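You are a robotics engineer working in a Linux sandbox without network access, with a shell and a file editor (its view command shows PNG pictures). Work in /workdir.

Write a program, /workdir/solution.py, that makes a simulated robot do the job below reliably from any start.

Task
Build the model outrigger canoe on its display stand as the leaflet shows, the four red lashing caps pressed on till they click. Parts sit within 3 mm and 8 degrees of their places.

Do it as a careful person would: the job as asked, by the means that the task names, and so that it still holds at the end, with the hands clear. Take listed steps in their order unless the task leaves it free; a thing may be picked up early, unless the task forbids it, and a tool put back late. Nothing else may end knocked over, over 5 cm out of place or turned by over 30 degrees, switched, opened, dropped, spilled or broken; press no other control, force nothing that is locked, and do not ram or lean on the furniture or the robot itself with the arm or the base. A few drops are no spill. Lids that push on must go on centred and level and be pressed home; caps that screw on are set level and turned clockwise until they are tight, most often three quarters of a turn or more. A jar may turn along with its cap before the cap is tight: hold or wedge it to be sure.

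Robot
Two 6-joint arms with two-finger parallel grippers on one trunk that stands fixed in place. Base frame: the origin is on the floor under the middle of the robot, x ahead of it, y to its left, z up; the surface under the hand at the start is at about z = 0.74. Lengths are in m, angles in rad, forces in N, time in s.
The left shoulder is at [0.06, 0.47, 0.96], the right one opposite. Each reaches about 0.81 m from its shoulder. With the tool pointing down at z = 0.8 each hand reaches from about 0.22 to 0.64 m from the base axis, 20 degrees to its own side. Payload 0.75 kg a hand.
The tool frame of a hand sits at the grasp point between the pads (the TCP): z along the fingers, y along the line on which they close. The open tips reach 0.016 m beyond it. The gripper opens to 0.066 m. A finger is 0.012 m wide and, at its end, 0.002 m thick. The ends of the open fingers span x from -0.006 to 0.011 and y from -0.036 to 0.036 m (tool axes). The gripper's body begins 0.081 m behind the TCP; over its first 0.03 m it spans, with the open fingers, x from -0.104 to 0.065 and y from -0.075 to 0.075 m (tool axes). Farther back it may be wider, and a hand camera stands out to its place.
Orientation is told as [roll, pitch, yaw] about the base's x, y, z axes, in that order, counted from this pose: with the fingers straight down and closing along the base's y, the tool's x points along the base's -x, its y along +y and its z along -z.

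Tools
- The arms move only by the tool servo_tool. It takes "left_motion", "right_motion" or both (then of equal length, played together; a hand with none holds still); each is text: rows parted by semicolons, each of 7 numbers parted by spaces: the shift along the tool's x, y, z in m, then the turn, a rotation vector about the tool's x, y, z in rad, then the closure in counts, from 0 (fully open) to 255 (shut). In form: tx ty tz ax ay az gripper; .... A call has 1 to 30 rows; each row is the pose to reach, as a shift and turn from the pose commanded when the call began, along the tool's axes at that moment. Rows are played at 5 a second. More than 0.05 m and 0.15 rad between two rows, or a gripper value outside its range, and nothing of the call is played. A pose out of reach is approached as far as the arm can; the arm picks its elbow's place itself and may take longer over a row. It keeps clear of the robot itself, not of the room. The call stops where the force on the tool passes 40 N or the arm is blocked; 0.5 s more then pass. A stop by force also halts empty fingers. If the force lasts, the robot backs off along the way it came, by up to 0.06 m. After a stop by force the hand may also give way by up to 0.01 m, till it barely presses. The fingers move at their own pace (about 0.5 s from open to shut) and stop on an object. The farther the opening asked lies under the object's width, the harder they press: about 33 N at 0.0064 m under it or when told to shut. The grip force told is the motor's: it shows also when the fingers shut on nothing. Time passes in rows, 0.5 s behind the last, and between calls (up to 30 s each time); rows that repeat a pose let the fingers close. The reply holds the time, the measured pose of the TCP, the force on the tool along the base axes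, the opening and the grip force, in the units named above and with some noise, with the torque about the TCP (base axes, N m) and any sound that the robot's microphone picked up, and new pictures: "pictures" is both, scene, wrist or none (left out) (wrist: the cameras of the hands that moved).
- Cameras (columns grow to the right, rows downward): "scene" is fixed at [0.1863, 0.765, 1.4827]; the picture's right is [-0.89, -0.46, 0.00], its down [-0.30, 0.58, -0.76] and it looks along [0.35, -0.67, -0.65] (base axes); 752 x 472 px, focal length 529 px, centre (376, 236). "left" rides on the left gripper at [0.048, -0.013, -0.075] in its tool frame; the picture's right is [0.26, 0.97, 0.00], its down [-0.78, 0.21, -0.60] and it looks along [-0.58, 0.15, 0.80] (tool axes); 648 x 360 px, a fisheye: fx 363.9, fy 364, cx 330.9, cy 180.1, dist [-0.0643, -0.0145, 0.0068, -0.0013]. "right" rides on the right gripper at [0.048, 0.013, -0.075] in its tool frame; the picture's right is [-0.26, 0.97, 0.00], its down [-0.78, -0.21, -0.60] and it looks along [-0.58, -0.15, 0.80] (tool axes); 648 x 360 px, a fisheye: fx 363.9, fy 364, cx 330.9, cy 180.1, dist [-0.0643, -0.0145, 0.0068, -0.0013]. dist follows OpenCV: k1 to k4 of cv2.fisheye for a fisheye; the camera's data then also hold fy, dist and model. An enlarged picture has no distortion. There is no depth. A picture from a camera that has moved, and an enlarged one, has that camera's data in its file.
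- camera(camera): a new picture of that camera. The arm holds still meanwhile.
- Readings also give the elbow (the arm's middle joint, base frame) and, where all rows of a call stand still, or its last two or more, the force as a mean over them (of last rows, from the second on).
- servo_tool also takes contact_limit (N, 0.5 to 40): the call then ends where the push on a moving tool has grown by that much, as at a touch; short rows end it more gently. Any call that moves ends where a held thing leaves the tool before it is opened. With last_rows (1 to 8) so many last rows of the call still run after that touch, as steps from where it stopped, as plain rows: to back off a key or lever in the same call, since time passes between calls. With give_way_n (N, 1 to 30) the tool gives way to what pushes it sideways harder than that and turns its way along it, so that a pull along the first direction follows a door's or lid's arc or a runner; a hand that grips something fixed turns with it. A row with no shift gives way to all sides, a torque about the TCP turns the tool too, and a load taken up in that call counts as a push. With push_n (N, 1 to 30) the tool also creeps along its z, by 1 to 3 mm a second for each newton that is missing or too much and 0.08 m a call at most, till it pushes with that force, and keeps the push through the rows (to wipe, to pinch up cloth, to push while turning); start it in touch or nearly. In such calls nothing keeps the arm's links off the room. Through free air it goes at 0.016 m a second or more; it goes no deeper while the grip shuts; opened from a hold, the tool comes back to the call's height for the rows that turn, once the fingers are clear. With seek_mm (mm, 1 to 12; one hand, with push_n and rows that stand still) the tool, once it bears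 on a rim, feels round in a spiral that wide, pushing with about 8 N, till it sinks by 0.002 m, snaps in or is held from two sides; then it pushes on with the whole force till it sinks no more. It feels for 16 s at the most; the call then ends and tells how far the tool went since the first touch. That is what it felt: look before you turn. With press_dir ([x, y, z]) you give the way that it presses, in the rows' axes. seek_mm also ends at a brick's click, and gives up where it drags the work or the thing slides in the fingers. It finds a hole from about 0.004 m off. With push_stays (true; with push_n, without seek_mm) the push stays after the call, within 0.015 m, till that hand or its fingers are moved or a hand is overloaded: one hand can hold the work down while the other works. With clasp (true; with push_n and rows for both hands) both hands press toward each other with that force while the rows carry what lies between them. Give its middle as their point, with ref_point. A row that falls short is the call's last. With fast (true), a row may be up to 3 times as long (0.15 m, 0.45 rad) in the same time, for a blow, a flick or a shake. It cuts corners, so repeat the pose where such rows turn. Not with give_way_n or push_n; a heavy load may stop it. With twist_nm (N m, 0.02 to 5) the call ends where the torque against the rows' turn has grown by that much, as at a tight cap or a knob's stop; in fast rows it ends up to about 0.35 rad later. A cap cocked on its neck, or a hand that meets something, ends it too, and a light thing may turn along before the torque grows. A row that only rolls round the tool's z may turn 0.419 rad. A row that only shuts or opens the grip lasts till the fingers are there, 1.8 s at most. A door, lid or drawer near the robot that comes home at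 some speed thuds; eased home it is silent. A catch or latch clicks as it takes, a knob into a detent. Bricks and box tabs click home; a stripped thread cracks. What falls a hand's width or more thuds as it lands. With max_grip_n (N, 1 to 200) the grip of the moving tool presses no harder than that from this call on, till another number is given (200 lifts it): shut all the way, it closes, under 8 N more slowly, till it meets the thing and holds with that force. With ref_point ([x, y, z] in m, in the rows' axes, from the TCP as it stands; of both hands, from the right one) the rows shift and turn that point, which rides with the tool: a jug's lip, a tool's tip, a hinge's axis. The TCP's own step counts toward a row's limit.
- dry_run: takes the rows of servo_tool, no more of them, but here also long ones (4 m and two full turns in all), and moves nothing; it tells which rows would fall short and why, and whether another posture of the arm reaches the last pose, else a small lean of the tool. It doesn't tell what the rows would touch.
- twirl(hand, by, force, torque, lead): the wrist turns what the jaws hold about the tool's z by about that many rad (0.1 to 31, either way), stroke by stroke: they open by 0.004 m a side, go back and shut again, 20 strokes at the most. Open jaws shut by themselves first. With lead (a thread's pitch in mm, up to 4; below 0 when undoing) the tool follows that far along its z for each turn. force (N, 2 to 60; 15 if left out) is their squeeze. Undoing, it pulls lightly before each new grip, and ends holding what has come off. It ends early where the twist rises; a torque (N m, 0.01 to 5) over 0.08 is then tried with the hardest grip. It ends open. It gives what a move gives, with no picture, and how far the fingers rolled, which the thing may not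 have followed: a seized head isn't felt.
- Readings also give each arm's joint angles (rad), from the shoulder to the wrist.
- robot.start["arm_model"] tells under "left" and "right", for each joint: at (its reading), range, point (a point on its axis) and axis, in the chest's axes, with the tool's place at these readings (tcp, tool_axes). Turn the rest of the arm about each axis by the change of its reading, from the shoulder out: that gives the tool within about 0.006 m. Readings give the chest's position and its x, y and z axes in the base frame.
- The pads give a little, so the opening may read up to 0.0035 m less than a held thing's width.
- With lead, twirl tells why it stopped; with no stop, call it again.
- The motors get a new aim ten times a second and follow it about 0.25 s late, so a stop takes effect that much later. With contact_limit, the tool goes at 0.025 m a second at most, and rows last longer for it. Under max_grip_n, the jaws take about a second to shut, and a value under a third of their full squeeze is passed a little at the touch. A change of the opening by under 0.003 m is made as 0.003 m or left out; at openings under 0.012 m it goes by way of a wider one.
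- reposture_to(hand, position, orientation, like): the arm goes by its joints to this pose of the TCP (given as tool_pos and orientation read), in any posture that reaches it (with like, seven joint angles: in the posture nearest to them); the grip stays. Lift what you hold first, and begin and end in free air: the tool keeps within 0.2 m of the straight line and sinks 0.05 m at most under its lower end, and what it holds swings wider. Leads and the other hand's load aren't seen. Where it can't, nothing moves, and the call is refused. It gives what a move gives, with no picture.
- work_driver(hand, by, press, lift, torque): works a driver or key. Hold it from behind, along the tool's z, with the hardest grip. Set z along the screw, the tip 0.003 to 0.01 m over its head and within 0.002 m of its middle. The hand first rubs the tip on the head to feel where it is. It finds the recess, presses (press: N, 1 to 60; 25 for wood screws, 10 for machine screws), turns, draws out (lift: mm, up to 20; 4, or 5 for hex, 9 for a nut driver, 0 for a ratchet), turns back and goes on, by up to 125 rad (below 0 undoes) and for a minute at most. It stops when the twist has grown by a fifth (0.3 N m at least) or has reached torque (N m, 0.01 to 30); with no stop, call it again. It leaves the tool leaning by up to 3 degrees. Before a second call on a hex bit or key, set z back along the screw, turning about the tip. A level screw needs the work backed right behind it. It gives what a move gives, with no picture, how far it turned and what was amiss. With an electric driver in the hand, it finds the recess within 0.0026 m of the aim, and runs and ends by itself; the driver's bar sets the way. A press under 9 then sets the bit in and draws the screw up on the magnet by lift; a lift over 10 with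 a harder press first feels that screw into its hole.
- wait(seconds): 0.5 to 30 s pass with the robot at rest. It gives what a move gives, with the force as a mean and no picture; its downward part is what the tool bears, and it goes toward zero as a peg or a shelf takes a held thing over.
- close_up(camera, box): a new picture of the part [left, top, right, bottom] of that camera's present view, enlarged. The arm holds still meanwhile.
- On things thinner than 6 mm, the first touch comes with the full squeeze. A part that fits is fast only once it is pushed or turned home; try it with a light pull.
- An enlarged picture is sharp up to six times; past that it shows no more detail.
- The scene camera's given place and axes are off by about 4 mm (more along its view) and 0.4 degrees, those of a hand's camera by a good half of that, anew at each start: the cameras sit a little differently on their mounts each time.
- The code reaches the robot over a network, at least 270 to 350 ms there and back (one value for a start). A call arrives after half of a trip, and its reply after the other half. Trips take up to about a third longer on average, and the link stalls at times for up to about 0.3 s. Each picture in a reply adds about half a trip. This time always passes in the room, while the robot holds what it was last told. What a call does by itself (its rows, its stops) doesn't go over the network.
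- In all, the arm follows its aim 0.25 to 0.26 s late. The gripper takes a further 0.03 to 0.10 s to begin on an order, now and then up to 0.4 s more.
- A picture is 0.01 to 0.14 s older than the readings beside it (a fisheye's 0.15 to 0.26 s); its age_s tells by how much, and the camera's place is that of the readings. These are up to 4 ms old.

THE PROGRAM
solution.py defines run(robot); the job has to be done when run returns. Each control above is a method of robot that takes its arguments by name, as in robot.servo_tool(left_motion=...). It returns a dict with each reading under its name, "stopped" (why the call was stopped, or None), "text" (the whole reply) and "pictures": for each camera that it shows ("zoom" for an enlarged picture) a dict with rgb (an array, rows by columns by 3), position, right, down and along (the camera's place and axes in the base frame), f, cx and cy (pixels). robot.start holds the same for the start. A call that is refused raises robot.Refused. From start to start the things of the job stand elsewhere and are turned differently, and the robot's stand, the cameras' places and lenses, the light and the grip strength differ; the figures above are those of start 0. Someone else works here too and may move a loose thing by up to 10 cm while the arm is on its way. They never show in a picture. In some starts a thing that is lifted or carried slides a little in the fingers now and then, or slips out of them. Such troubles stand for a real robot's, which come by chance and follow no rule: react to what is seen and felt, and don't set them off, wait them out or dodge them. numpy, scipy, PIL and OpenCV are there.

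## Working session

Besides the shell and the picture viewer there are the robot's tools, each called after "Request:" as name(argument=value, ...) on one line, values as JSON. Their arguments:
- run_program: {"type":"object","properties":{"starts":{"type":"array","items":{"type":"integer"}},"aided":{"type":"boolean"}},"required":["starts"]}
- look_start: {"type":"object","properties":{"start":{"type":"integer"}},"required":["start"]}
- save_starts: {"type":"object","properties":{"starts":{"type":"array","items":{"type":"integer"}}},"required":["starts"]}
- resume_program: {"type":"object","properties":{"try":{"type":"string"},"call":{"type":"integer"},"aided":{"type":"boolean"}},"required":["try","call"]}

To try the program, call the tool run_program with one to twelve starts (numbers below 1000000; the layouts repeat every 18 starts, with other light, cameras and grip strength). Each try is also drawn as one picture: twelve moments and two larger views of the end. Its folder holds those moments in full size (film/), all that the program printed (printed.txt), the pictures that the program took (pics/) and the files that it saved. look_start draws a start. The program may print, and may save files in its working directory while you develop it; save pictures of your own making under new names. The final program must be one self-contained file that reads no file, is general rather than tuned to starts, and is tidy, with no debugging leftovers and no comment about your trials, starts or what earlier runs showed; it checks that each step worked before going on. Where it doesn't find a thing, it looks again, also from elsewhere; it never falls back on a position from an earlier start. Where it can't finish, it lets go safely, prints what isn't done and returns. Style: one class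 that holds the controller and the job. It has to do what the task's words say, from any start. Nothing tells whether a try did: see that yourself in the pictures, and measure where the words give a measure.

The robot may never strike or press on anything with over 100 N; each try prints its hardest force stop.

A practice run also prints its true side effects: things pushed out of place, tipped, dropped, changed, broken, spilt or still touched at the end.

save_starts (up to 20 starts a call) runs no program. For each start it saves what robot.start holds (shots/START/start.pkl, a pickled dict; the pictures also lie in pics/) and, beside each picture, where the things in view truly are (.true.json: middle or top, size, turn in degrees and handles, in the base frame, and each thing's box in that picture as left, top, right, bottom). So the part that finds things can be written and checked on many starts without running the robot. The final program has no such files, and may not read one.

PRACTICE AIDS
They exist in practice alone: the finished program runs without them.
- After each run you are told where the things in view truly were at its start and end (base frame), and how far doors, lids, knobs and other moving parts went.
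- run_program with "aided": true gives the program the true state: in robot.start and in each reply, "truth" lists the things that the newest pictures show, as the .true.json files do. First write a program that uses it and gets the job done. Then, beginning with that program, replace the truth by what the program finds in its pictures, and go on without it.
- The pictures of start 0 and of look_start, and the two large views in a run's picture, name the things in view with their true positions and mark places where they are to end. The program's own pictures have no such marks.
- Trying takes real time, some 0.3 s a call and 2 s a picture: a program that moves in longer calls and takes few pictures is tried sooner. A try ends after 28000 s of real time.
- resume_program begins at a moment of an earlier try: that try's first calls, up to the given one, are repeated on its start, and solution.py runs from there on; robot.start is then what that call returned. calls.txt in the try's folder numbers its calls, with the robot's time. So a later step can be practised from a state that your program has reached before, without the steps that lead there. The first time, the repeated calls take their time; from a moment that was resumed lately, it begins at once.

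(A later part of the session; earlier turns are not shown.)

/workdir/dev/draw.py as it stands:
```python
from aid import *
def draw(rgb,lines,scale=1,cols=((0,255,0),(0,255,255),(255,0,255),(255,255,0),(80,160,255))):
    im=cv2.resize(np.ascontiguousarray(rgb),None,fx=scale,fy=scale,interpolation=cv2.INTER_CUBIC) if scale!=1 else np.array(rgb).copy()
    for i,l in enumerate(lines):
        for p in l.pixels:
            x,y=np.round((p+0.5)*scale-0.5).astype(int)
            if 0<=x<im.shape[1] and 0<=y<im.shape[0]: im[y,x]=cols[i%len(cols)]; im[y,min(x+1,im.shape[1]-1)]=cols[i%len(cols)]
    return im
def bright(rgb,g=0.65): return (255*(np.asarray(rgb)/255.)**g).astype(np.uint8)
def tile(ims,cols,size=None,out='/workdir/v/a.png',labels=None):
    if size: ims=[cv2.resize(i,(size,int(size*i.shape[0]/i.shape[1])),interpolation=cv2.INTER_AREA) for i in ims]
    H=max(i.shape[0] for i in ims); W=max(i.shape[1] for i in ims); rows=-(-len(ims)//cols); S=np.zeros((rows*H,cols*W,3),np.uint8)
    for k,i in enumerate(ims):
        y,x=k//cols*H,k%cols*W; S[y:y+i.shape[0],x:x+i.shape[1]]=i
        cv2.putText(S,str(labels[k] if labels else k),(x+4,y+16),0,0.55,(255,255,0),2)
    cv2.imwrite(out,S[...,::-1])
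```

```bash
cd /workdir; cat src/core.py
```

```text
from kit import *

# The shares of an outline that a picture has to bear out.
POOR, FAIR, GOOD = 0.38, 0.5, 0.62
WALL = 0.76
# Near its force limit the robot may drop both arms' aims between two calls.
OVERLOAD = 34
WORK_AREA = np.array([[0.21, -0.66], [0.76, 0.66]])
# The series of the tangent, which makes the fisheye's formula fit a pinhole camera.
PINHOLE = (1 / 3, 2 / 15, 17 / 315, 62 / 2835)
CELLS = np.array([(x, y, TABLE + 0.008) for x in np.arange(0.27, 0.73, 0.025) for y in np.arange(-0.575, 0.58, 0.025)])


class Setback(Exception):
    """A step did not go as planned."""


class Core:
    def __init__(self, robot):
        self.robot, self.reading = robot, robot.start
        self.covariance, self.things, self.arms, self.nodes = np.zeros((0, 0)), [], {}, []
        self.random, self.steps, self.clicks = np.random.default_rng(0), leaflet(), 0
        for hand in HANDS:
            arm = self.arms[hand] = Record(
                hand=hand, base=self.node(None, frame(p=SHOULDER[hand]), spread([5, 5, 2], 0.006)),
                offset=np.zeros(6), offset_at=self.reserve(np.diag([0.02, 0.012, 0.015, 0.05, 0.04, 0.03]) ** 2),
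                wobble=np.zeros(6), wobble_at=self.reserve(np.diag(WOBBLE) ** 2),
                aim=None, closure=0, lag=LAG.copy(), seen_from=self.joints(hand), load=None, grasp=None, held_at=0)
            mount = inverse(self.read_tool(hand)) @ camera_frame(robot.start["pictures"][hand])
            arm.camera = self.camera(hand, arm, mount, spread([1.8, 1.8, 2.8], 0.004))
        self.scene = self.camera("scene", None, camera_frame(robot.start["pictures"]["scene"]), spread([4, 4, 6], 0.007))
        for name in KIT:
            self.add(name)
        self.searched, self.area = np.zeros(len(CELLS)), WORK_AREA.copy()

    def call(self, control, **arguments):
        """Works one of the robot's controls, and counts the clicks that are heard meanwhile."""
        try:
            reply = getattr(self.robot, control)(**arguments)
        except self.robot.Refused as refusal:
            raise Setback("%s was refused: %s" % (control, refusal))
        self.clicks += str(reply.get("heard")).count("snap")
        return reply

    # -------------------------------------------------------------- where things are
    # One Kalman filter holds the errors of the arms and cameras and the pose of every thing.

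    def reserve(self, covariance):
        first = len(self.covariance)
        self.covariance = np.pad(self.covariance, (0, 6))
        self.covariance[first:, first:] = covariance
        return slice(first, first + 6)

    def node(self, parent, T, covariance, **fields):
        self.nodes.append(Record(parent=parent, T=T, at=self.reserve(covariance), **fields))
        return self.nodes[-1]

    def camera(self, name, parent, T, covariance):
        picture = self.robot.start["pictures"][name]
        return self.node(parent, T, covariance, name=name, colours=[], table=None, size=np.array(np.shape(picture["rgb"])[1::-1]),
                         focal=np.array([picture["f"], picture.get("fy") or picture["f"]]), centre=np.array([picture["cx"], picture["cy"]]),
                         dist=picture["dist"] if picture.get("model") == "fisheye" else PINHOLE)

    def add(self, name):
        self.things.append(self.node(None, np.eye(4), np.zeros((6, 6)), kind=name, form=KINDS[name].form,
                                     found=False, fallen=False, blocked=False, lingers=False, glimpse=None, seen_at=None, step=None))
        return self.things[-1]

    def the(self, name):
        return next(thing for thing in self.things if thing.kind == name)

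    def read_tool(self, hand):
        R = Rotation.from_euler("xyz", self.reading[hand + "_orientation"]).as_matrix() @ DOWN
        return frame(R, self.reading[hand + "_tool_pos"])

    def joints(self, hand):
        return joints_for(hand, self.read_tool(hand))

    def frames(self, hand, q):
        """Where the joints and the tool truly are when the joints read q."""
        arm = self.arms[hand]
        return arm.base.T @ frame(p=-SHOULDER[hand]) @ links(hand, q + arm.offset + arm.wobble)

    def solve(self, hand, T):
        """What the joints read when the tool truly is at T."""
        arm = self.arms[hand]
        return joints_for(hand, shifted(inverse(arm.base.T) @ T, SHOULDER[hand])) - arm.offset - arm.wobble

    def tool(self, hand):
        return self.frames(hand, self.joints(hand))[-1]

    def opening(self, hand):
        return self.reading[hand + "_grip_width"]

    def pose(self, node):
        """The pose in the base frame of an arm's tool, a camera or a thing."""
        if node is None:
            return np.eye(4)
        return self.tool(node.hand) if hasattr(node, "hand") else self.pose(node.parent) @ node.T

    def middle(self, thing):
        return apply(self.pose(thing), thing.form.centre)

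    def sensitivity(self, node):
        """The node's twist, in its own frame, per change of the filter's state."""
        J = np.zeros((6, len(self.covariance)))
        if hasattr(node, "hand"):
            J[:, node.offset_at] = J[:, node.wobble_at] = jacobian(node.hand, self.joints(node.hand) + node.offset)
            J[:, node.base.at] = adjoint(inverse(self.pose(node)) @ node.base.T)
        elif node is not None:
            J = adjoint(inverse(node.T)) @ self.sensitivity(node.parent)
            if node.at:
                J[:, node.at] += np.eye(6)
        return J

    def nudge(self, change):
        for arm in self.arms.values():
            arm.offset, arm.wobble = arm.offset + change[arm.offset_at], arm.wobble + change[arm.wobble_at]
        for node in self.nodes:
            node.T = node.T @ twist(change[node.at])

    def remember(self):
        keys = "T", "parent", "found", "offset", "wobble"
        return [(node, {key: vars(node)[key] for key in keys if key in vars(node)}) for node in (*self.nodes, *self.arms.values())], self.covariance.copy()

    def restore(self, memory):
        for node, values in memory[0]:
            vars(node).update(values)
        self.covariance = memory[1].copy()

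    def loosen(self, thing, shift, turn, about=None):
        """Adds doubt about a thing's pose: in mm and rad along the base axes, or the axes of the frame about."""
        A = adjoint(inverse(self.pose(thing)) @ (frame(p=self.middle(thing)) if about is None else about))
        self.covariance[thing.at, thing.at] += A @ spread(shift, turn) @ A.T

    def put(self, thing, parent, T):
        """Sets a thing's pose on its parent, forgetting what was known of it."""
        thing.parent, thing.T, thing.found = parent, T, True
        self.covariance[thing.at] = self.covariance[:, thing.at] = 0

    def attach(self, thing, parent):
        """Lets a thing ride on another parent from now on."""
        T = inverse(self.pose(parent)) @ self.pose(thing)
        F = np.eye(len(self.covariance))
        F[thing.at] = self.sensitivity(thing) - adjoint(inverse(T)) @ self.sensitivity(parent)
        thing.parent, thing.T, self.covariance = parent, T, F @ self.covariance @ F.T

    def assume(self, thing, W, shift, turn, host=None, about=None):
        """Takes it that a thing is at W, within these mm and rad along the base axes, or the axes of the frame about."""
        T, about = self.pose(thing), frame(p=self.middle(thing)) if about is None else about
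        back = inverse(about)
        J = adjoint(back @ T) @ self.sensitivity(thing) - adjoint(back @ self.pose(host)) @ self.sensitivity(host)
        miss, K = untwist(back @ W @ inverse(T) @ about), self.covariance @ J.T
        weights = np.linalg.inv(J @ K + spread(shift, turn))
        self.nudge(K @ weights @ miss)
        self.covariance = self.covariance - K @ weights @ K.T

    def age(self, arm):
        """The part of the joints' errors that depends on the posture changes as the arm moves."""
        q = self.joints(arm.hand)
        keep, arm.seen_from = math.exp(-0.01 - norm(q - arm.seen_from) / 1.5), q
        arm.wobble = arm.wobble * keep
        self.covariance[arm.wobble_at] *= keep
        self.covariance[:, arm.wobble_at] *= keep
        self.covariance[arm.wobble_at, arm.wobble_at] += np.diag(WOBBLE) ** 2 * (1 - keep**2)

    # -------------------------------------------------------------- seeing

    def photograph(self, camera, points, margin=0.008):
        """An enlarged picture around these points."""
        for arm in self.arms.values():
            self.age(arm)
        local = apply(inverse(self.pose(camera)), np.atleast_2d(points))
        off = np.minimum(np.arccos(unit(local)[:, 2]), 1.1)
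        pixels = unit(local[:, :2]) * (off * np.polyval([*camera.dist[::-1], 1], off**2))[:, None] * camera.focal + camera.centre
        middle = np.clip((pixels.min(0) + pixels.max(0)) / 2, 12, camera.size - 12)
        half = np.clip(np.abs(pixels - middle).max() + margin * camera.focal.max() / norm(local, axis=1).min(), 36, 250)
        middle[0] = np.clip(middle[0], half, camera.size[0] - half)
        halves = np.minimum(half, np.minimum(middle, camera.size - middle))
        reply = self.call("close_up", camera=camera.name, box=[int(round(x)) for x in (*(middle - halves), *(middle + halves))])
        view = make_view(reply["pictures"]["zoom"])
        view.camera, view.table = camera, camera.table
        return view

    def fingers(self, arm):
        """The two fingers, as things that ride on the arm."""
        return [Record(kind=None, form=form, parent=arm, T=frame(p=Y * side * self.opening(arm.hand) / 2), at=None) for side, form in FINGERS.items()]

    def bodies(self, eye):
        """All that can stand in the way of a camera: the thing, its shape, its pose and a margin."""
        found = [(thing, thing.form, self.pose(thing), 0.0) for thing in self.things if thing.found and getattr(thing.parent, "found", True)]
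        for hand, arm in self.arms.items():
            frames = self.frames(hand, self.joints(hand))
            found += [("finger", finger.form, frames[-1] @ finger.T, 0.8 * MM) for finger in self.fingers(arm)]
            if eye is not arm.camera:
                found += [("arm", BODY[hand], frames[-1], 0.0), *[("arm", form, frames[i], 0.0) for i, form in LIMBS.items()]]
        return found

    def covers(self, view):
        """The bodies in the view, with their poses in the camera's frame."""
        back = inverse(self.pose(view.camera))
        corner = math.atan(norm(np.maximum(np.abs(view.centre), np.abs(view.size - view.centre))) / view.f)
        found = [(thing, form, back @ T, grow) for thing, form, T, grow in self.bodies(view.camera)]
        return [item for item, p in zip(found, [apply(T, form.centre) for _, form, T, _ in found])
                if norm(p) < item[1].radius or math.acos(p[2] / norm(p)) < corner + math.asin(item[1].radius / norm(p))]

    def expose(self, view, ignored=()):
        """Readies a view for a search: its free pixels are those that no known body but the ignored ones fills."""
        view.back = inverse(self.pose(view.camera))
        view.free = open_pixels(view, [(form, T, grow) for thing, form, T, grow in self.covers(view) if not any(thing is t for t in ignored)])
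        return view

    def outlines(self, view, things, count=300):
        back, covers = inverse(self.pose(view.camera)), self.covers(view)
        lines = []
        for thing in things:
            T = back @ self.pose(thing)
            way = unit(apply(T, thing.form.centre))
            near = [(form, W, grow) for _, form, W, grow in covers if not (form is thing.form and np.allclose(W, T))
                    and norm(np.cross(apply(W, form.centre), way)) < form.radius + 1.5 * thing.form.radius]
            lines.append(outline(view, thing.form, T, near, count))
            lines[-1].T = T
        return lines

    def seen_sensitivity(self, view, things, lines):
        camera = self.sensitivity(view.camera)
        return np.vstack([adjoint(line.T) @ self.sensitivity(thing) - camera for thing, line in zip(things, lines)])

    def align(self, view, things):
        """Lays the things' outlines on the view's edges and updates the filter.

        Gives the share of each thing's outline that is matched, or NaN for one that is out of sight.
        """
        total, size = np.zeros(len(self.covariance)), 6 * len(things)
        blocks = [slice(i, i + 6) for i in range(0, size, 6)]
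        for share in (1, 0.08):
            lines = self.outlines(view, things, 150)
            if sum(len(line.points) for line in lines) < 15:
                return np.full(len(things), np.nan)
            J = self.seen_sensitivity(view, things, lines)
            S = J @ self.covariance @ J.T
            motion = np.concatenate([pixel_motion(view, line.points) @ np.eye(size)[block] for line, block in zip(lines, blocks)])
            change = hunt(view, *[np.concatenate([vars(line)[key] for line in lines]) for key in ("pixels", "normals")], motion, S * share)
            if not change.any():
                break
            step = self.covariance @ J.T @ np.linalg.solve(S + 1e-12 * np.eye(size), change)
            self.nudge(step)
            total += step
        for reach, width in ((9, 4), (5, 2.2), (4, 1.4)):
            lines = self.outlines(view, things)
            J = self.seen_sensitivity(view, things, lines)
            S, change, found = J @ self.covariance @ J.T, np.zeros(size), []
            for thing, line, block in zip(things, lines, blocks):
                A = adjoint(line.T @ frame(p=thing.form.centre))
                doubt = 0.12 if thing.kind else 0.3
                depth = np.r_[apply(line.T, thing.form.centre), 0, 0, 0] * doubt * MM / thing.form.radius
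                S[block, block] += A @ spread(doubt, doubt * MM / thing.form.levers) @ A.T + np.outer(depth, depth)
                if len(line.points) > 9:
                    rows = np.einsum("ni,nij->nj", line.normals, pixel_motion(view, line.points))
                    found.append((block, rows, emphasis(line.normals), crossings(view, line.pixels, line.normals, reach), 0.25 * MM * view.f / line.points[:, 2]))
            for _ in range(3):
                information, pull, scores = np.zeros((size, size)), np.zeros(size), np.full(len(things), np.nan)
                for block, rows, shares, (offsets, strengths), blur in found:
                    offset, trust = nearest_crossing(offsets, strengths, rows @ change[block], np.hypot(width, 0.7 * blur)[:, None])
                    weighted = rows.T * trust / (4 + 4 * blur**2)
                    information[block, block], pull[block] = weighted @ rows, weighted @ offset
                    scores[block.start // 6] = trust @ shares
                gain = np.linalg.inv(np.eye(size) + information @ S)
                weights = gain @ (pull + information @ J @ total)
                change = S @ weights - J @ total
            step = self.covariance @ J.T @ weights - total
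            self.nudge(step)
            total += step
        K = self.covariance @ J.T
        self.covariance = self.covariance - K @ gain @ information @ K.T
        self.covariance = (self.covariance + self.covariance.T) / 2
        return scores

    def match(self, view, things):
        """Aligns the things, leaving out those that the view does not bear out; if that is all, the arm may be farther off than thought."""
        memory, scores, kept, arm = self.remember(), np.full(len(things), np.nan), np.arange(len(things)), view.camera.parent
        while len(kept):
            scores[kept] = self.align(view, [things[i] for i in kept])
            if not (scores[kept] < POOR).any():
                break
            self.restore(memory)
            kept = kept[scores[kept] >= POOR]
        if arm and (scores < FAIR).any() and not (scores > FAIR).any():
            first = self.remember()
            self.restore(memory)
            self.covariance[arm.wobble_at, arm.wobble_at] += np.diag(3 * WOBBLE) ** 2
            again = self.align(view, things)
            if (again > GOOD).any() and not (again < POOR).any():
                return again
            self.restore(first)
        return scores

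    # -------------------------------------------------------------- keeping clear

    def rides_on(self, thing, carrier):
        return thing is carrier or getattr(thing, "parent", None) is not None and self.rides_on(thing.parent, carrier)

    def cloud(self, without=()):
        """Points on all the things that are neither held nor among or upon those in without."""
        return np.concatenate([np.zeros((0, 3))] + [
            apply(self.pose(thing), thing.form.skin) for thing in self.things
            if thing.found and not any(self.rides_on(thing, carrier) for carrier in (*without, *self.arms.values()))])

    def arm_cloud(self, hand, q, opening, load=None):
        """Points on an arm and on its load (a shape and its pose in the hand)."""
        frames = self.frames(hand, q)
        return np.concatenate([apply(frames[-1], gripper_points(hand, opening)), apply(frames[2], LIMBS[2].skin[::12]),
                               *([apply(frames[-1] @ load[1], load[0].skin)] if load else [])])

    def load(self, hand):
        held = self.arms[hand].load
        return held and (held.form, held.T)

    def slots(self, name):
        """The poses that a part may have in its rack."""
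        rack, apart, height, lean = SLOTS[name]
        return [self.pose(self.the(rack)) @ placed(x, 0, height) @ turn @ frame(rotation(Y * lean))
                for x in (-apart, apart) for turn in KINDS[rack].turns[:2 // len(KINDS[name].turns)] if self.the(rack).found]

    def unknown(self):
        """Where missing things may stand: where they last were, in their racks, or anywhere as long as the rack is missing too."""
        clouds = []
        for thing in self.things:
            if not thing.found and thing.lingers:
                clouds.append(apply(self.pose(thing), thing.form.skin))
            if not thing.found and not thing.fallen and not thing.step and thing.kind in SLOTS:
                clouds += [apply(W, thing.form.skin) for W in self.slots(thing.kind)] or [CELLS + Z * thing.form.corners[:, 2].max()] * (not self.steps[0].done)
        return clouds

    def obstacles(self, hand):
        other = OTHER[hand]
        return np.concatenate([self.cloud(), *self.unknown(), self.arm_cloud(other, self.joints(other), self.opening(other), self.load(other))])

    def clearance(self, hand, q, points, opening, load=None, furniture=True):
        """The gap between the arm with its load and the points or the furniture."""
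        frames = self.frames(hand, q)
        tool = frames[-1]
        local = (points - tool[:3, 3]) @ tool[:3, :3]
        gap = gripper_gap(hand, local, opening)
        if furniture:
            gap = min(gap, tip_height(tool, opening) + 6 * MM - TABLE, headroom(tool, BODY[hand].corners) - 4 * MM)
        elbow, way = frames[2][:3, 3], frames[2][:3, 2]
        high = points[points[:, 2] > min(frames[4][2, 3], elbow[2]) - 0.08] - elbow
        if len(high):
            gap = min(gap, norm(high - np.clip(high @ way, 0, FOREARM)[:, None] * way, axis=1).min() - 0.038)
        if load:
            form, T = load
            local = apply(inverse(T), local)
            local = local[((local > form.corners.min(0) - 0.03) & (local < form.corners.max(0) + 0.03)).all(1)]
            if len(local):
                gap = min(gap, (form.hull[:, :3] @ local.T + form.hull[:, 3:]).max(0).min())
            if furniture:
                gap = min(gap, headroom(tool @ T, form.corners), WALL - apply(tool @ T, form.corners)[:, 0].max())
        return gap

    def route(self, hand, goal, opening, brushing):
        """Joint waypoints from where the arm is to the goal, clear of everything or at worst brushing past."""
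        start, points, load = self.joints(hand), self.obstacles(hand), self.load(hand)
        ends = [(q, self.clearance(hand, q, points, opening, load)) for q in (start, goal)]
        sweep, known = load[0].radius if load else 0, {}

        def length(a, b):
            return norm((a - b) * [0.6, 0.6, 0.45, 0.25 + sweep, 0.25 + sweep, 0.12 + sweep])

        def free(a, b, margin):
            key = a.tobytes(), b.tobytes(), margin
            if key not in known:
                path = [a, *legs(a, b)]
                samples = np.concatenate([np.linspace(p, q, int(length(p, q) / 0.015) + 2) for p, q in zip(path, path[1:])])
                known[key] = all(
                    self.clearance(hand, q, points, opening, load) > min(margin, *[gap - 1.5 * MM + 0.1 * length(q, end) for end, gap in ends])
                    for q in self.random.permutation(samples))
            return known[key]

        def exits(q):
            T = self.frames(hand, q)[-1]
            inward = unit((SHOULDER[hand] - T[:3, 3]) * [1, 1, 0])
            ways = [Z * 0.04, -T[:3, 2] * 0.06, Z * 0.1, -T[:3, 2] * 0.13, Z * 0.1 + inward * 0.04, Z * 0.2 + inward * 0.1]
            return [q] + [p for p in (self.solve(hand, shifted(T, way)) for way in ways) if leeway(p) > min(0, leeway(q)) - 0.03]

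        scatter = self.random.normal(size=(40, 6)) * [0.3, 0.35, 0.3, 0.2, 0.3, 0.3] * np.linspace(0.4, 1.4, 40)[:, None]
        middles = [[]] + [[q] for q in (start + goal) / 2 + scatter - [0, 0.3, 0, 0, 0, 0] if leeway(q) > 0]
        paths = [[start, a, *middle, b, goal] for a, b, middle in itertools.product(exits(start), exits(goal), middles)]
        paths.sort(key=lambda path: sum(map(length, path, path[1:])) + 0.1 * len(path))
        for margin in (20 * MM, 8 * MM, 3 * MM, -2 * MM)[:3 + brushing]:
            for path in paths:
                if all(free(a, b, margin) for a, b in zip([path[0], path[-2], *path[1:-2]], [path[1], path[-1], *path[2:-1]])):
                    return [b for a, b in zip(path, path[1:]) if b is not a]
        self.note("ROUTE", start, goal, [gap for _, gap in ends], len(exits(start)), len(exits(goal)))
        raise Setback("no free way for the %s hand" % hand)

    # -------------------------------------------------------------- moving

    def lag(self, arm, q, way):
        """How far the joints stay off their aims after turning this way; a joint that is to rest gets the middle."""
        lag = arm.lag * self.lag_scale(q)
        return lag.mean(0) + (lag[1] - lag[0]) / 2 * np.clip(way / 1.2e-3, -1, 1)

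    @staticmethod
    def lag_scale(q):
        scale = np.ones((2, 6))
        scale[0, 1] = max(0.3, (UPPER_ARM[0] * math.cos(q[1]) + UPPER_ARM[2] * math.sin(q[1]) + FOREARM * math.sin(q[1] + q[2])) / 0.5)
        return scale

    def aim(self, hand):
        """The pose that the arm has last been told; at the start and after a stop it is told anew to stay where it is."""
        arm, q = self.arms[hand], self.joints(hand)
        if arm.aim is None:
            arm.aim, aim = self.read_tool(hand), tool_at(hand, q - self.lag(arm, q, 0 * q))
            with contextlib.suppress(Setback):
                self.reading = self.call("reposture_to", hand=hand, position=aim[:3, 3].tolist(), like=self.reading[hand + "_joint angles"],
                                         orientation=Rotation.from_matrix(aim[:3, :3] @ DOWN).as_euler("xyz").tolist())
                arm.aim = self.read_tool(hand) if self.reading["stopped"] else aim
        return arm.aim

    def send(self, hand, aims, **options):
        """Plays these aims for the tool, one a row; a stop is a setback."""
        arm, rows = self.arms[hand], []
        for aim in aims:
            last = rows[-1] if rows else self.aim(hand)
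            count = int(max(norm(aim[:3, 3] - last[:3, 3]) / 0.048, angle(aim, last) / 0.145)) + 1
            rows += [between(last, aim, i / count) for i in range(1, count + 1)]
        for first in range(0, len(rows), 30):
            back, part = inverse(arm.aim), rows[first:first + 30]
            text = "; ".join(" ".join("%.6f" % x for x in untwist(back @ row)) + " %d" % arm.closure for row in part)
            self.reading = self.call("servo_tool", **{hand + "_motion": text}, **options)
            arm.aim = part[-1]
            if self.reading["stopped"] or any("out of reach" in key for key in self.reading):
                arm.aim = self.arms[OTHER[hand]].aim = None
                raise Setback("the %s hand was stopped: %s" % (hand, self.reading["stopped"] or "out of reach"))
        if norm(self.reading[hand + "_contact_force"]) > OVERLOAD:
            arm.aim = self.arms[OTHER[hand]].aim = None

    def play(self, hand, path, speed=0.2, learn=True, **options):
        """Runs the arm through joint waypoints, aiming ahead of each joint by its lag."""
        arm, start, aims = self.arms[hand], self.joints(hand), []
        path = [q for a, b in zip([start, *path], path) for q in legs(a, b)]
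        for a, b in zip([start, *path], path):
            way, stretched = b - a, min(a[2], b[2]) < STRETCHED
            count = int(norm(way * [0.6, 0.5, 0.4, 0.2, 0.2, 0.2]) / (0.2 * speed)) + 1
            way[1:3] += stretched * 0.9e-3 * np.sign(way[1] + way[2])
            aims += [q - self.lag(arm, q, way) for q in np.linspace(a, b, count + 1)[0 if stretched or count > 1 and not aims else 1:]]
        aims = np.clip(aims, JOINT_RANGE[0] - 0.06, JOINT_RANGE[1] + 0.025)
        self.send(hand, [tool_at(hand, q) for q in aims], **options)
        if learn and norm((self.tool(hand) - self.frames(hand, path[-1])[-1])[:3, 3]) > 0.014:
            self.note("ASTRAY", hand, (self.tool(hand) - self.frames(hand, path[-1])[-1])[:3, 3])
            arm.aim = None
        elif learn and len(path) == 1:
            way = path[-1] - start
            self.learn(arm, aims[-1], way * ((np.abs(way) > 5e-3) & (np.abs(way) < 0.15)), 0.15)

    def learn(self, arm, aim, way, gain):
        """Updates the lag of the joints that have just turned toward their aims."""
        q = self.joints(arm.hand)
        behind = (q - aim) / self.lag_scale(q)
        for joint in np.nonzero(way)[0]:
            at = int(way[joint] > 0), joint
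            arm.lag[at] += gain * np.clip(behind[at] - arm.lag[at], -0.009, 0.009)
        arm.lag = np.clip(arm.lag, LAG - np.ptp(LAG, axis=0) / 2 - 0.004, LAG + np.ptp(LAG, axis=0) / 2 + 0.004)

    def inch(self, hand, way, gain=0.3):
        """Turns some joints a little, and leaves all aims where friction holds the joints best."""
        arm, q = self.arms[hand], self.joints(hand)
        aim = q + way - self.lag(arm, q, np.sign(way))
        self.send(hand, [tool_at(hand, p) for p in (aim, aim, q + way - self.lag(arm, q, 0 * way))])
        self.learn(arm, aim, way, gain)

    def slide(self, hand, T, speed=0.06, **options):
        """Moves the tool to T on a straight line."""
        start = self.tool(hand)
        count = int(max(norm(T[:3, 3] - start[:3, 3]) / 0.035, angle(T, start) / 0.2)) + 1
        self.play(hand, [self.solve(hand, between(start, T, i / count)) for i in range(1, count + 1)], speed, **options)

    def grip(self, hand, opening, **options):
        arm = self.arms[hand]
        arm.closure = int(np.interp(opening, *CLOSURES))
        self.send(hand, [self.aim(hand)] * 2, **options)
```

```bash
cd /workdir; ls runs | tail -12; grep -n "SETBACK\|park\|-----\|ASTRAY\|REGAIN\|ROUTE" runs/039_start21/log.txt | cut -c1-170 | head -80
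```

```text
038_start45
038_start49
038_start50
038_start53
039_start21
039_start24
039_start27
039_start33
039_start34
039_start35
039_start38
039_start41
48:[40 52s]   REGAIN seat [0.29] [0.38] [0. 0. 0. 0. 0. 0.]
78:[89 149s] ----- 1 float
83:[102 171s]   REGAIN float [0.72 0.7 ] [0.76 0.69] [-0.8  0.5  0.4 -5.2  2.6 -1.9]
86:[106 171s] SETBACK the stand is not where it was
98:[131 226s]   REGAIN float [0.78 0.73] [0.75 0.74] [-0.8  0.3  0.6 -2.2  3.5 -1.3]
108:[150 253s] ----- 2 hull
109:[150 253s] park boom
130:[210 389s]   REGAIN hull [0.76 0.8 ] [0.75 0.81] [ -1.7  -0.5  -3.    5.8 -45.1   0.7]
139:[235 419s] ----- 3 seat
159:[277 483s] ----- 4 seat
172:[307 535s] ----- 5 seat
191:[351 620s] ----- 6 boom
196:[362 642s]   REGAIN boom [0.72 0.71] [0.72 0.7 ] [ 0.7 -0.2 -0.4 17.1  1.2 -0. ]
215:[390 684s]   REGAIN boom [0.73 0.74] [0.74 0.72] [ 0.5 -0.1  0.4 10.7 -0.  -3.2]
234:[417 724s] ----- 7 boom
239:[431 760s]   REGAIN boom [0.8  0.76] [0.8 0.8] [-0.1 -0.5  0.5 -1.6  1.6 -0.4]
243:[443 785s]   REGAIN boom [0.68 0.78] [0.69 0.8 ] [-0.8 -0.6 -0.5 -3.5  0.   2.7]
259:[467 819s] ----- 8 cap
265:[481 845s]   REGAIN cap [0.71 0.64] [0.64 0.38] [-0.6  0.1  1.7 -1.9 -3.2  0.1]
273:[501 870s] ----- 9 cap
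279:[515 900s]   REGAIN cap [0.69 0.82] [0.51 0.79] [ 0.6  0.3  1.4  5.6 63.3  0.5]
282:[523 909s]   REGAIN cap [0.67 0.82] [0.42 0.8 ] [-0.3 -0.6  0.   1.3 -0.7 -0.6]
305:[573 986s] ----- 10 cap
317:[599 1032s] ----- 11 cap
343:[663 1155s] ----- 12 platform
348:[677 1180s]   REGAIN platform [0.83 0.82] [0.83 0.82] [ 0.3 -0.3 -0.4  1.1 -5.8  5.7]
356:[699 1205s] ----- 13 tiki
376:[744 1305s] ----- 14 drum
388:[771 1348s] ----- 15 prow
389:[771 1348s] park small_sail
390:[771 1348s] park large_sail
395:[788 1402s]   REGAIN large_sail [0.73 0.65] [0.73 0.69] [ -0.7  -0.   -0.3  -1.4 -16.4   0.1]
406:[816 1460s] SETBACK the left hand was stopped: stopped in row 5 (left hand): the held thing left the tool; the commanded pose is now the measured one
444:[923 1708s] SETBACK found no small_sail
449:[934 1732s]   REGAIN prow [0.71 0.72] [0.75 0.72] [ -0.5  -0.9   1.4 -43.   13.4 -11.7]
453:[950 1767s]   REGAIN prow [0.82 0.74] [0.82 0.74] [-0.3 -1.1 -0.5 -7.7 39.2 14.9]
457:[963 1796s]   REGAIN prow [0.76 0.67] [0.76 0.67] [  0.9  -0.   -0.9   2.6 -12.   15.4]
470:[988 1819s]   REGAIN prow [0.78 0.77] [0.77 0.76] [ -0.9  -0.1  -0.1  12.4 -43.4   7.8]
472:[990 1819s] ----- 16 stern
477:[1003 1853s]   REGAIN stern [0.78 0.72] [0.77 0.72] [-0.4  0.4  0.4 -0.6  5.3 -0. ]
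481:[1016 1880s]   REGAIN stern [0.79 0.74] [0.79 0.72] [-2.  -0.8  0.3 -1.5  4.9 -0.1]
484:[1024 1886s]   REGAIN stern [0.78 0.74] [0.77 0.74] [ 0.4 -0.4 -1.5  1.3  1.3  1.2]
493:[1044 1907s]   REGAIN stern [0.78 0.75] [0.77 0.73] [ -0.8   0.5   1.1  -5.  -11.4  -2.7]
506:[1070 1932s]   REGAIN stern [0.77 0.79] [0.77 0.79] [ 0.9 -0.4  0.8 12.  61.5  0.9]
508:[1072 1932s] ----- 17 paddle
513:[1085 1966s]   REGAIN paddle [0.75 0.7 ] [0.78 0.71] [ 1.9 -0.4  1.7 -4.8 -8.7  7.5]
522:[1109 1994s]   REGAIN paddle [0.68 0.64] [0.69 0.63] [-0.1  0.6  0.2  5.5 25.7 -0.8]
524:[1111 1994s] ----- 18 paddle
529:[1123 2026s]   REGAIN paddle [0.69 0.75] [0.71 0.74] [ 1.1  0.3 -0.4  6.3 -9.6  7.8]
539:[1143 2047s]   REGAIN paddle [0.64 0.68] [0.64 0.67] [ -0.8  -0.    0.   -8.6  31.7 -26.3]
541:[1145 2047s] ----- 19 large_sail
546:[1158 2084s]   REGAIN large_sail [0.66 0.67] [0.72 0.68] [-0.2  1.3  1.6 11.7 -2.6 15.8]
550:[1170 2112s]   REGAIN large_sail [0.67 0.73] [0.7  0.74] [ 0.3 -1.1  1.8 -4.6 -4.7  1.7]
553:[1178 2118s]   REGAIN large_sail [0.66 0.71] [0.69 0.73] [  0.1  -0.2  -0.8   0.5 -12.8   4.2]
571:[1210 2155s]   REGAIN large_sail [0.73 0.79] [0.7  0.81] [  0.2  -0.   -1.2  -1.1  54.4 -37.7]
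573:[1212 2155s] ----- 20 small_sail
607:[1318 2411s] SETBACK found no small_sail
643:[1425 2656s] SETBACK found no small_sail
685:[1535 2906s] SETBACK found no small_sail
717:[1639 3147s] SETBACK found no small_sail
763:[1750 3390s] SETBACK found no small_sail
805:[1856 3624s] SETBACK found no small_sail
837:[1960 3870s] SETBACK found no small_sail
873:[2070 4143s] SETBACK found no small_sail
893:[2095 4173s] ----- 20 small_sail
923:[2197 4427s] SETBACK found no small_sail
965:[2299 4640s] SETBACK found no small_sail
1011:[2414 4906s] SETBACK found no small_sail
1049:[2527 5177s] SETBACK found no small_sail
1097:[2634 5415s] SETBACK found no small_sail
1131:[2740 5674s] SETBACK found no small_sail
1167:[2847 5926s] SETBACK found no small_sail
1203:[2956 6198s] SETBACK found no small_sail
1224:[2982 6228s] ----- 20 small_sail
1256:[3073 6432s]   REGAIN small_sail [0.08] [0.13] [ 0. -0.  0.  0.  0.  0.]
1264:[3093 6480s] SETBACK found no small_sail
1306:[3204 6754s] SETBACK found no small_sail
1349:[3307 6993s] SETBACK the small_sail has been drawn nearer
1357:[3324 7036s]   REGAIN small_sail [0.48 0.74] [0.54 0.75] [ -0.4   1.4   1.9 -18.5  26.3  24.7]
1361:[3338 7074s]   REGAIN small_sail [0.61 0.74] [0.48 0.76] [ -1.2   0.7  -2.5   6.2 -12.6  55.5]
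```

```bash
cd /workdir; cat dev/exp6.py dev/devkit.py dev/t20.py
```

```text
from devkit import *
from job import *
import traceback
class Exp(Dev,Job):
    def note(b,*a): b.say(*a)
    def overview(b,*a):
        v=super().overview(*a); cv2.imwrite('o/w%04d.jpg'%b.robot.n,bright(v.rgb)[...,::-1],[1,88]); return v
    def survey(b):
        super().survey(); pickle.dump([(t.kind,b.pose(t),t.found) for t in b.things],open('layout.pkl','wb')); b.say('MISSING',[t.kind for t in b.things if not t.found])
def run(robot):
    if robot.start['t']<1: b=Exp(Tap(robot)); b.begin(); go=b.build
    else: b=resume(Exp,robot,*open('/workdir/dev/resume.txt').read().split()); go=b.carry_on
    try: go()
    except Exception as e: b.say(traceback.format_exc()); print('FAILED',repr(e))
    try: b.finish()
    except Exception as e: b.say(traceback.format_exc())
"""development wrappers: logging, overlays, snapshots"""
from draw import *
import os,copy
class Dev:
    tag=''; keep=False
    def begin(s): s.views=[]; s.t0=time.time(); os.makedirs('o',exist_ok=True)
    def say(s,*a): print('[%d %.0fs]'%(s.robot.n,s.reading['t']),*a,file=open('log.txt','a'))
    def align(s,view,things,*a,**k):
        sc=super().align(view,things,*a,**k); n=s.robot.n
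        im=draw(bright(view.rgb),s.outlines(view,things,700)); cv2.putText(im,'%d %s %s'%(n,view.camera.name,' '.join('%s%.2f'%((t.kind or 'f')[:3],x) for t,x in zip(things,sc))),(5,im.shape[0]-8),0,0.7,(255,255,0),2)
        cv2.imwrite('o/%04d.jpg'%n,im[...,::-1],[1,88])
        if s.keep:
            arm=view.camera.parent
            pickle.dump(dict(pic=s.robot.last['pictures']['zoom'],Tc=s.pose(view.camera),cam=view.camera.name,mount=view.camera.T,w={h:s.opening(h) for h in HANDS},tools={h:s.tool(h) for h in HANDS},q={h:s.joints(h) for h in HANDS},
                things=[(t.kind,s.pose(t),getattr(t.parent,'hand',None)) for t in s.things if t.found],tag=s.tag),open('o/%04d.pkl'%n,'wb'))
        return sc
    def send(s,hand,aims,**k):
        q0=s.joints(hand); a0=joints_for(hand,s.aim(hand))
        try: super().send(hand,aims,**k)
        finally: pickle.dump(dict(n=s.robot.n,hand=hand,q0=q0,a0=a0,aims=[joints_for(hand,a) for a in aims[-3:]],count=len(aims),q=s.joints(hand),F=s.reading[hand+'_contact_force'],T=s.reading[hand+'_ft_torque']),open('moves.pkl','ab'))
    def snap(s,name):
        d={k:v for k,v in vars(s).items() if k not in('robot','views')}; d['reading']={k:v for k,v in s.reading.items() if k!='pictures'}
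        forms={id(v.form):k for k,v in KINDS.items()}
        class P(pickle.Pickler):
            def persistent_id(p,o): return forms.get(id(o))
        P(open('snap_%s_%d.pkl'%(name,s.robot.n),'wb')).dump(d)
    def unsnap(s,path):
        class U(pickle.Unpickler):
            def persistent_load(p,k): return KINDS[k].form
        vars(s).update(U(open(path,'rb')).load()); s.robot.n=int(path.split('_')[-1][:-4]); s.begin()
def sheet(run,ids,cols=4,size=480,out='/workdir/v/a.png'):
    import glob
    d=glob.glob('/workdir/runs/%s*'%run)[0]; fs=sorted(glob.glob(d+'/o/*.jpg'))
    fs=[f for f in fs if (ids[0]<=int(f[-8:-4])<=ids[1] if isinstance(ids,tuple) else int(f[-8:-4]) in ids)]
    tile([cv2.imread(f)[...,::-1] for f in fs],cols,size,out,['']*len(fs))
def resume(cls,robot,run,name):
    import glob
    b=cls.__new__(cls); b.robot=Tap(robot); b.unsnap(glob.glob('/workdir/runs/%s*/snap_%s_*.pkl'%(run,name))[-1]); return b
if __name__=='__main__': sheet(sys.argv[1],eval(sys.argv[2]),*map(int,sys.argv[3:]))
"""offline: the whole job with perfect sight and no physics"""
import os; os.chdir('/tmp')
from mock import *
from top import *
from job import *
import traceback
STOP=os.environ.get('STOP')
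class Dry(Job):
    verbose=False
    def note(b,*a):
        if not isinstance(a[0],str): return
        if a[0]=='rake': b.way=a[3]; b.out.append('rake %s %s %s %s'%(a[1],a[2],a[3].round(3),a[4].round(2)))
        if b.verbose: print(*a)
        elif a[0] in('SETBACK','park','ROUTE') or str(a[0]).startswith('plan') and a[-1]: b.out.append(' '.join(map(str,a if not str(a[0]).startswith('plan') else (b.now,a[0][5:],a[-1]))))
        if a[0]=='-----': b.now=a[2]
    def snap(b,n): b.last=[(t.kind,b.pose(t)) for t in b.things if t.found] if n in('step2','step0') else b.last
    def look(b,camera,things,*a,**k): return np.full(len(things),0.8)
    def face(b,*a): return True
    def regain(b,t,c): return np.full(len(c),0.8)
    def find_again(b,t):
        if t.seen_at is None: raise Setback('found no '+t.kind)
        t.T=shifted(t.T,b.way/2); t.found=True
    def present(b,step,hand):
        if step.kind==STOP: raise KeyboardInterrupt
        super().present(step,hand)
    def search(b,*a,**k): pass
    def lean_on(b,h,q,f): b.clicks+=f==12
    def grip(b,hand,o,**k):
        super().grip(hand,o,**k)
    def pick(b,th,hand,g,a=0): b.robot.width[hand]=g.width; a and b.out.append("askew %s %.1f"%(th.kind,a)); super().pick(th,hand,g,a)
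    def open_and_leave(b,hand): b.robot.width[hand]=0; super().open_and_leave(hand)
    def lag(b,arm,q,way): return 0*q
    def survey(b):
        L=found(b.k); b.searched=np.zeros(len(CELLS))
        for t in b.things:
            n=t.kind; i=next((i for i,(m,W) in enumerate(L) if m==n),None)
            if i is not None: b.put(t,None,L.pop(i)[1])
        b.table=(b.cloud()[:,0].min(),0.68,-0.55,0.55); b.front=max(b.table[0]+0.06,0.385)
        for t in b.things:
            if not t.found and t.kind in('cap','seat'):
                s,c=b.free_spots(t,b.cloud()); ok=(s[:,1,3]<-0.22)&(s[:,2,2]>0.99); b.put(t,None,s[ok][0])
        for h in HANDS: b.slide(h,frame(DOWN,REST*[1,SIDE[h],1]))
class M(Mock):
    def servo_tool(s,**kw):
        r=super().servo_tool(**kw)
        for h in HANDS: r[h+'_grip_width']=s.r[h+'_grip_width']=max(s.r[h+'_grip_width'],s.width[h])
        return r
ims=[]
for k in map(int,sys.argv[1].split(',')):
    m=M(k); m.width=dict.fromkeys(HANDS,0); b=Dry(m); b.k=k%18; b.random=np.random.default_rng(k//18); b.out=[]; b.verbose=len(sys.argv)>2; t0=time.time()
    try: b.build()
    except (Setback,KeyboardInterrupt) as e: pass
    except Exception: traceback.print_exc()
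    W=b.pose(b.the('stand')); print(k,'%.0fs'%(time.time()-t0),'sim %.0f'%m.r['t'],(W[:2,3]*1e3).round(),round(np.degrees(heading(W))),'undone',sum(not s.done for s in b.steps),'|'.join(dict.fromkeys(b.out)).replace('handover','H').replace('relay','R'),flush=True); pickle.dump((b.last,[(t.kind,b.pose(t)) for t in b.things if t.found]),open('/tmp/dry%d.pkl'%k,'wb'))
```

```bash
cd /workdir; sed -n '78,100p;388,444p' runs/039_start21/log.txt | cut -c1-190; sed -n '1300,1420p' runs/039_start21/log.txt | cut -c1-170 | grep -v "examine\|  try" | head -60
```

```text
[89 149s] ----- 1 float
[89 149s] plan 1.05 left [0. 0. 9.] [ 0.208  0.    -0.978] None
[91 154s]   sighted float [0.769]
[93 156s]   sighted float [0.805 0.813 0.759]
[97 162s] grip float left 19.4 20.6
[102 171s]   REGAIN float [0.72 0.7 ] [0.76 0.69] [-0.8  0.5  0.4 -5.2  2.6 -1.9]
[104 171s]   insp [0.77 0.34] [0.71 0.11] rel [ 0.6  0.2 29.7 -0.6 -0.2 -0.1]
[106 171s]   insp [0.77 0.19] [0.73 0.21] rel [ 0.9  0.1 29.9 -0.8 -0.2 -0.2]
[106 171s] SETBACK the stand is not where it was
[106 171s] examine [583. 100. 748.] ['stand']
[111 187s]   try stand [0.75  0.978 0.938]
[112 187s] confirm right stand [np.float64(0.71)] [625. 180. 758.]
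[112 187s] drag 9.35 -> inf
[112 187s] plan 4.07 left [0. 0. 9.] [ 0.208  0.    -0.978] relay
[114 196s]   sighted float [0.741]
[119 203s]   sighted float [0.783]
[119 203s] plan 1.68 left [24.  0.  9.] [ 0.208  0.    -0.978] None
[122 210s]   sighted float [0.757]
[124 213s]   sighted float [0.752 0.804 0.779]
[126 216s] grip float left 19.4 20.6
[131 226s]   REGAIN float [0.78 0.73] [0.75 0.74] [-0.8  0.3  0.6 -2.2  3.5 -1.3]
[133 226s]   insp [0.76 0.66] [0.75 0.66] rel [ 1.8 -3.9 26.3 -0.8  0.2  0. ]
[137 232s]   insp [0.78 0.72] [0.78 0.65] rel [-0.6 -1.9 17.3 -0.6  0.1  0.1]
[771 1348s] ----- 15 prow
[771 1348s] park small_sail
[771 1348s] park large_sail
[771 1348s] plan 3.17 left [  0.   0. 125.] [ 0.407  0.    -0.914] handover
[774 1369s]   sighted large_sail [0.713]
[776 1372s]   sighted large_sail [0.754 0.839 0.766]
[781 1381s] grip large_sail left 7.4 8.1
[788 1402s]   REGAIN large_sail [0.73 0.65] [0.73 0.69] [ -0.7  -0.   -0.3  -1.4 -16.4   0.1]
[790 1405s]   sighted large_sail [0.675 0.78  0.86 ]
[793 1410s] grip large_sail right 9.5 10.3
[797 1419s] plan 0.01 right [ 0.  0. 37.] [ 0.     0.995 -0.105] None
[800 1428s]   sighted large_sail [0.767]
[805 1436s]   sighted large_sail [0.763]
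[805 1436s] plan 2.37 left [ 0.  0. 72.] [ 0.407  0.    -0.914] handover
[808 1448s]   sighted small_sail [0.784]
[810 1451s]   sighted small_sail [0.746 0.858 0.766]
[815 1457s] grip small_sail left 8.6 8.9
   !! 816 servo_tool {'stopped in row 5 (left hand)': 'the held thing left the tool; the commanded pose is now the measured one', 'stopped': 'stopped in row 5 (left hand): the held thing lef
[816 1460s] SETBACK the left hand was stopped: stopped in row 5 (left hand): the held thing left the tool; the commanded pose is now the measured one
[818 1462s] examine [615. 470. 832.] ['small_sail']
[823 1477s]   try small_sail [0.367 0.876 1.   ]
[824 1477s] confirm left small_sail [np.float64(0.29), np.float64(0.23)] False
[824 1477s] examine [642. 397. 748.] ['small_sail']
[827 1486s] examine [520. 356. 748.] ['small_sail']
[830 1493s] examine [626. 422. 748.] ['small_sail']
[833 1502s]   try small_sail [0.549 0.752 0.75 ]
[834 1502s] confirm left small_sail [np.float64(0.35), np.float64(0.32)] False
[834 1502s] examine [523. 438. 748.] ['small_sail']
[837 1509s] examine [611. 494. 748.] ['small_sail']
[840 1514s] examine [558. 378. 748.] ['small_sail']
[843 1521s]   try small_sail [0.423 0.838 1.   ]
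[844 1521s] confirm left small_sail [np.float64(0.32), np.float64(0.29)] False
[844 1521s] examine [ 286. -525.  748.] ['small_sail']
[848 1530s] examine [614. 470. 831.] ['small_sail']
[852 1536s] examine [617. 341. 748.] ['small_sail']
[855 1543s]   try small_sail [0.382 0.853 1.   ]
[856 1543s] confirm left small_sail [np.float64(0.26), np.float64(0.24)] False
[856 1543s] examine [608. 409. 748.] ['small_sail']
[859 1552s] examine [539. 378. 748.] ['small_sail']
[862 1560s] examine [667. 228. 748.] ['small_sail']
[865 1566s] examine [636. 447. 748.] ['small_sail']
[868 1572s] examine [508. 388. 748.] ['small_sail']
[871 1580s] examine [ 458. -219.  748.] ['small_sail']
[875 1590s] examine [ 361. -525.  748.] ['small_sail']
[878 1595s] examine [614. 503. 748.] ['small_sail']
[882 1605s] examine [542.   3. 748.] ['small_sail']
[886 1615s] examine [ 639. -359.  748.] ['small_sail']
[890 1626s] examine [495. 481. 748.] ['small_sail']
[894 1636s] examine [570. 384. 748.] ['small_sail']
[897 1643s] examine [283. 234. 748.] ['small_sail']
[900 1648s] examine [279. -50. 748.] ['small_sail']
[904 1660s] examine [483. 141. 748.] ['small_sail']
[908 1671s] examine [ 286. -241.  748.] ['small_sail']
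[912 1682s] examine [461. 394. 748.] ['small_sail']
[916 1691s] examine [636. 416. 748.] ['small_sail']
[919 1698s] examine [ 414. -422.  748.] ['small_sail']
[923 1708s] SETBACK found no small_sail
[3204 6754s] SETBACK found no small_sail
[3216 6781s] confirm right small_sail [np.float64(0.26), np.float64(0.25)] False
[3217 6781s] confirm right small_sail [np.float64(0.29), np.float64(0.32)] False
[3237 6826s] confirm left small_sail [np.float64(0.48), np.float64(0.45)] False
[3238 6826s] confirm left small_sail [np.float64(0.36), np.float64(0.37)] False
[3278 6918s] confirm right small_sail [np.float64(0.31), np.float64(0.31)] False
[3287 6939s] confirm scene small_sail [np.float64(0.21), np.float64(0.22)] False
[3298 6965s] confirm scene small_sail [np.float64(0.71), np.float64(0.71)] [644. 336. 751.]
[3301 6976s] recheck small_sail True True
[3301 6976s] rake small_sail left [-0.   -0.07  0.  ] [ 0.45  -0.296 -0.842]
[3303 6983s]   sighted small_sail [0.75]
[3307 6993s] SETBACK the small_sail has been drawn nearer
[3311 6999s] confirm left small_sail [np.float64(0.71), np.float64(0.65)] [650. 282. 744.]
[3311 6999s] plan 4.71 left [ 0.  0. 37.] [0.    0.866 0.5  ] handover
[3313 7006s]   sighted small_sail [0.75]
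[3315 7008s]   sighted small_sail [0.727 0.846 0.774]
[3318 7013s] grip small_sail left 9.5 10.1
[3324 7036s]   REGAIN small_sail [0.48 0.74] [0.54 0.75] [ -0.4   1.4   1.9 -18.5  26.3  24.7]
[3326 7039s]   sighted small_sail [0.531 0.7   0.855]
[3328 7043s] grip small_sail right 7.4 7.9
[3333 7057s] plan 1.16 right [  0.   0. 102.] [ 0.  0. -1.] None
[3338 7074s]   REGAIN small_sail [0.61 0.74] [0.48 0.76] [ -1.2   0.7  -2.5   6.2 -12.6  55.5]
[3340 7074s]   insp [0.57 0.8 ] [0.62 0.75] rel [ 2.6 -1.  27.4 -0.2 -1.   3.1]
[3344 7080s]   insp [0.62 0.81] [0.57 0.65] rel [ 1.9 -0.7 17.7 -0.1 -0.2 -0.4]
[3347 7086s]   trimmed 3 [ 0.1 -0.1  0.   0.4 -0.2  0.1] 7.7
[3350 7087s]   insp [0.6  0.81] [0.57 0.73] rel [ 0.7 -0.6 10.  -0.6 -0.5 -0.2]
[3350 7087s]   down 10.5 [ 1.5 -0.8 10.4 -0.4 -0.7 -0. ] 10.0
[3353 7090s]   insp [0.61 0.82] [0.64 0.68] rel [ 0.1  0.  11.  -0.3  0.4 -0.3]
[3353 7090s]   down 6.5 [ 0.8  0.8 10.2 -0.1 -0.1 -0. ] 11.0
[3356 7095s]   insp [0.62 0.82] [0.62 0.73] rel [ 0.4 -0.4 10.  -0.1 -0.4 -0.1]
[3356 7095s]   wiggle 1 [-0.5 -0.6  9.1 -0.   0.1 -0. ] 10.0
[3359 7099s]   insp [0.6  0.81] [0.66 0.71] rel [-0.3  0.3  9.1  0.1 -0.  -0.4]
[3359 7099s]   wiggle 1.8 [-1.1  0.9  8.5  0.2 -0.   0.1] 9.1
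[3362 7102s]   insp [0.57 0.81] [0.67 0.7 ] rel [-0.1 -0.   8.4  0.3 -0.2 -0.3]
[3362 7102s]   down 5.1 [-0.8 -0.4  8.   0.2 -0.   0. ] 8.4
[3365 7106s]   insp [0.58 0.82] [0.64 0.74] rel [ 0.3 -0.4  7.4  0.1 -0.1  0.2]
[3365 7106s]   wiggle 1 [ 0.1 -1.6  6.1  0.1  0.1  0.1] 7.4
[3368 7111s]   insp [0.59 0.8 ] [0.64 0.73] rel [-0.  -0.   7.1  0.   0.5  0.1]
[3368 7111s]   wiggle 1.8 [-0.  -0.4  6.   0.   0.1  0.2] 7.1
[3371 7116s]   insp [0.63 0.82] [0.47 0.71] rel [ 0.5 -0.4  7.6 -0.2 -0.  -0.3]
[3371 7116s]   wiggle 2.6 [ 1.3  0.4  7.   0.1 -0.   0.1] 7.6
[3373 7116s]   insp [0.6  0.79] [0.28 0.6 ] rel [-1.   0.4  8.7  0.4  1.5 -1.6]
[3375 7116s]   REGAIN small_sail [0.62 0.76] [0.53 0.81] [  0.2  -0.1  -0.8   4.5 -19.4 -17.1]
[3377 7116s]   insp [0.54 0.59] [0.58 0.72] rel [ 1.2  0.4  8.6  0.4  0.4 -2.8]
[3380 7123s]   insp [0.63 0.56] [0.54 0.21] rel [ 2.7 -0.   2.9  0.1  3.4 -2.9]
[3380 7123s]   down 5.1 [ 2.  -0.9  6.3  0.2  0.3 -2.9] 2.9
[3383 7127s]   insp [0.64 0.62] [0.69 0.69] rel [ 0.8  0.3  0.3 -0.3  0.3  0.4]
[3383 7127s]   down 1.1 [ 0.6 -0.3  2.   0.  -0.   0.2] 0.3
[3387 7132s]   REGAIN small_sail [0.55 0.8 ] [0.56 0.8 ] [-0.5 -0.4 -1.9 13.7 51.2 11.9]
[3389 7132s]   insp [0.65 0.84] [0.65 0.7 ] rel [-0.1  0.2 -0.2  0.7  3.1  1.1]
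[3394 7148s] review float 0.81 [ 0.6 -1.2 -0.2 -0.4  0.4 -0.2]
[3395 7148s] review hull 0.78 [-0.3 -1.5 -0.2 -0.2  0.1 -0.6]
[3396 7148s] review seat 0.72 [ 1.4  0.8 -1.   0.7 -1.6  0.4]
[3397 7148s] review seat 0.74 [ 0.   0.1 -0.3 -0.3  0.3 -0.1]
[3398 7148s] review seat 0.68 [ 0.9 -0.3 -0.  -0.3 -2.3  0. ]
[3399 7148s] review boom 0.64 [-0.5  0.   0.4 -0.2 -0.  -0. ]
[3400 7148s] review boom 0.65 [-0.6  0.1  0.2 -0.2 -1.  -0.4]
[3401 7148s] review cap 0.77 [ 0.1  0.4 -2.5  1.3 -1.4 -0.9]
[3402 7148s] review cap 0.74 [-0.4 -0.1 -2.   0.9  0.5  0.8]
[3403 7148s] review cap 0.8 [-0.  -0.5 -1.9  1.1 -2.  -0.2]
```

```bash
cd /workdir/dev; export OMP_NUM_THREADS=1 OPENBLAS_NUM_THREADS=1; ls ../runs/039_start21/o | awk '$0>="0770" && $0<"0830"' | tr '\n' ' '; cat ../runs/039_start21/printed.txt | tail -5; sed -n '800,822p' ../runs/039_start21/calls.txt | cut -c1-220; python devkit.py 039_start21 "(771,818)" 5 380
```

```text
0770.jpg 0771.jpg 0774.jpg 0776.jpg 0788.jpg 0790.jpg 0800.jpg 0805.jpg 0808.jpg 0810.jpg 0819.jpg 0823.jpg 0824.jpg 0825.jpg 0827.jpg 0828.jpg found no small_sail
found no small_sail
The canoe is built.
not done [] cpu 951 real 7550 ['282576']
800 1428.8 s close_up
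801 1431.2 s servo_tool
802 1432.6 s servo_tool
803 1434.4 s servo_tool
804 1436.3 s servo_tool
805 1436.6 s close_up
806 1444.8 s servo_tool
807 1448.4 s servo_tool
808 1448.7 s close_up
809 1450.7 s servo_tool
810 1451.0 s close_up
811 1452.7 s servo_tool
812 1453.8 s servo_tool
813 1455.0 s servo_tool
814 1456.0 s servo_tool
815 1457.4 s servo_tool
816 1459.7 s servo_tool
817 1460.8 s reposture_to
818 1462.4 s servo_tool
819 1462.7 s close_up
820 1464.4 s reposture_to
821 1471.1 s servo_tool
822 1477.1 s servo_tool
```

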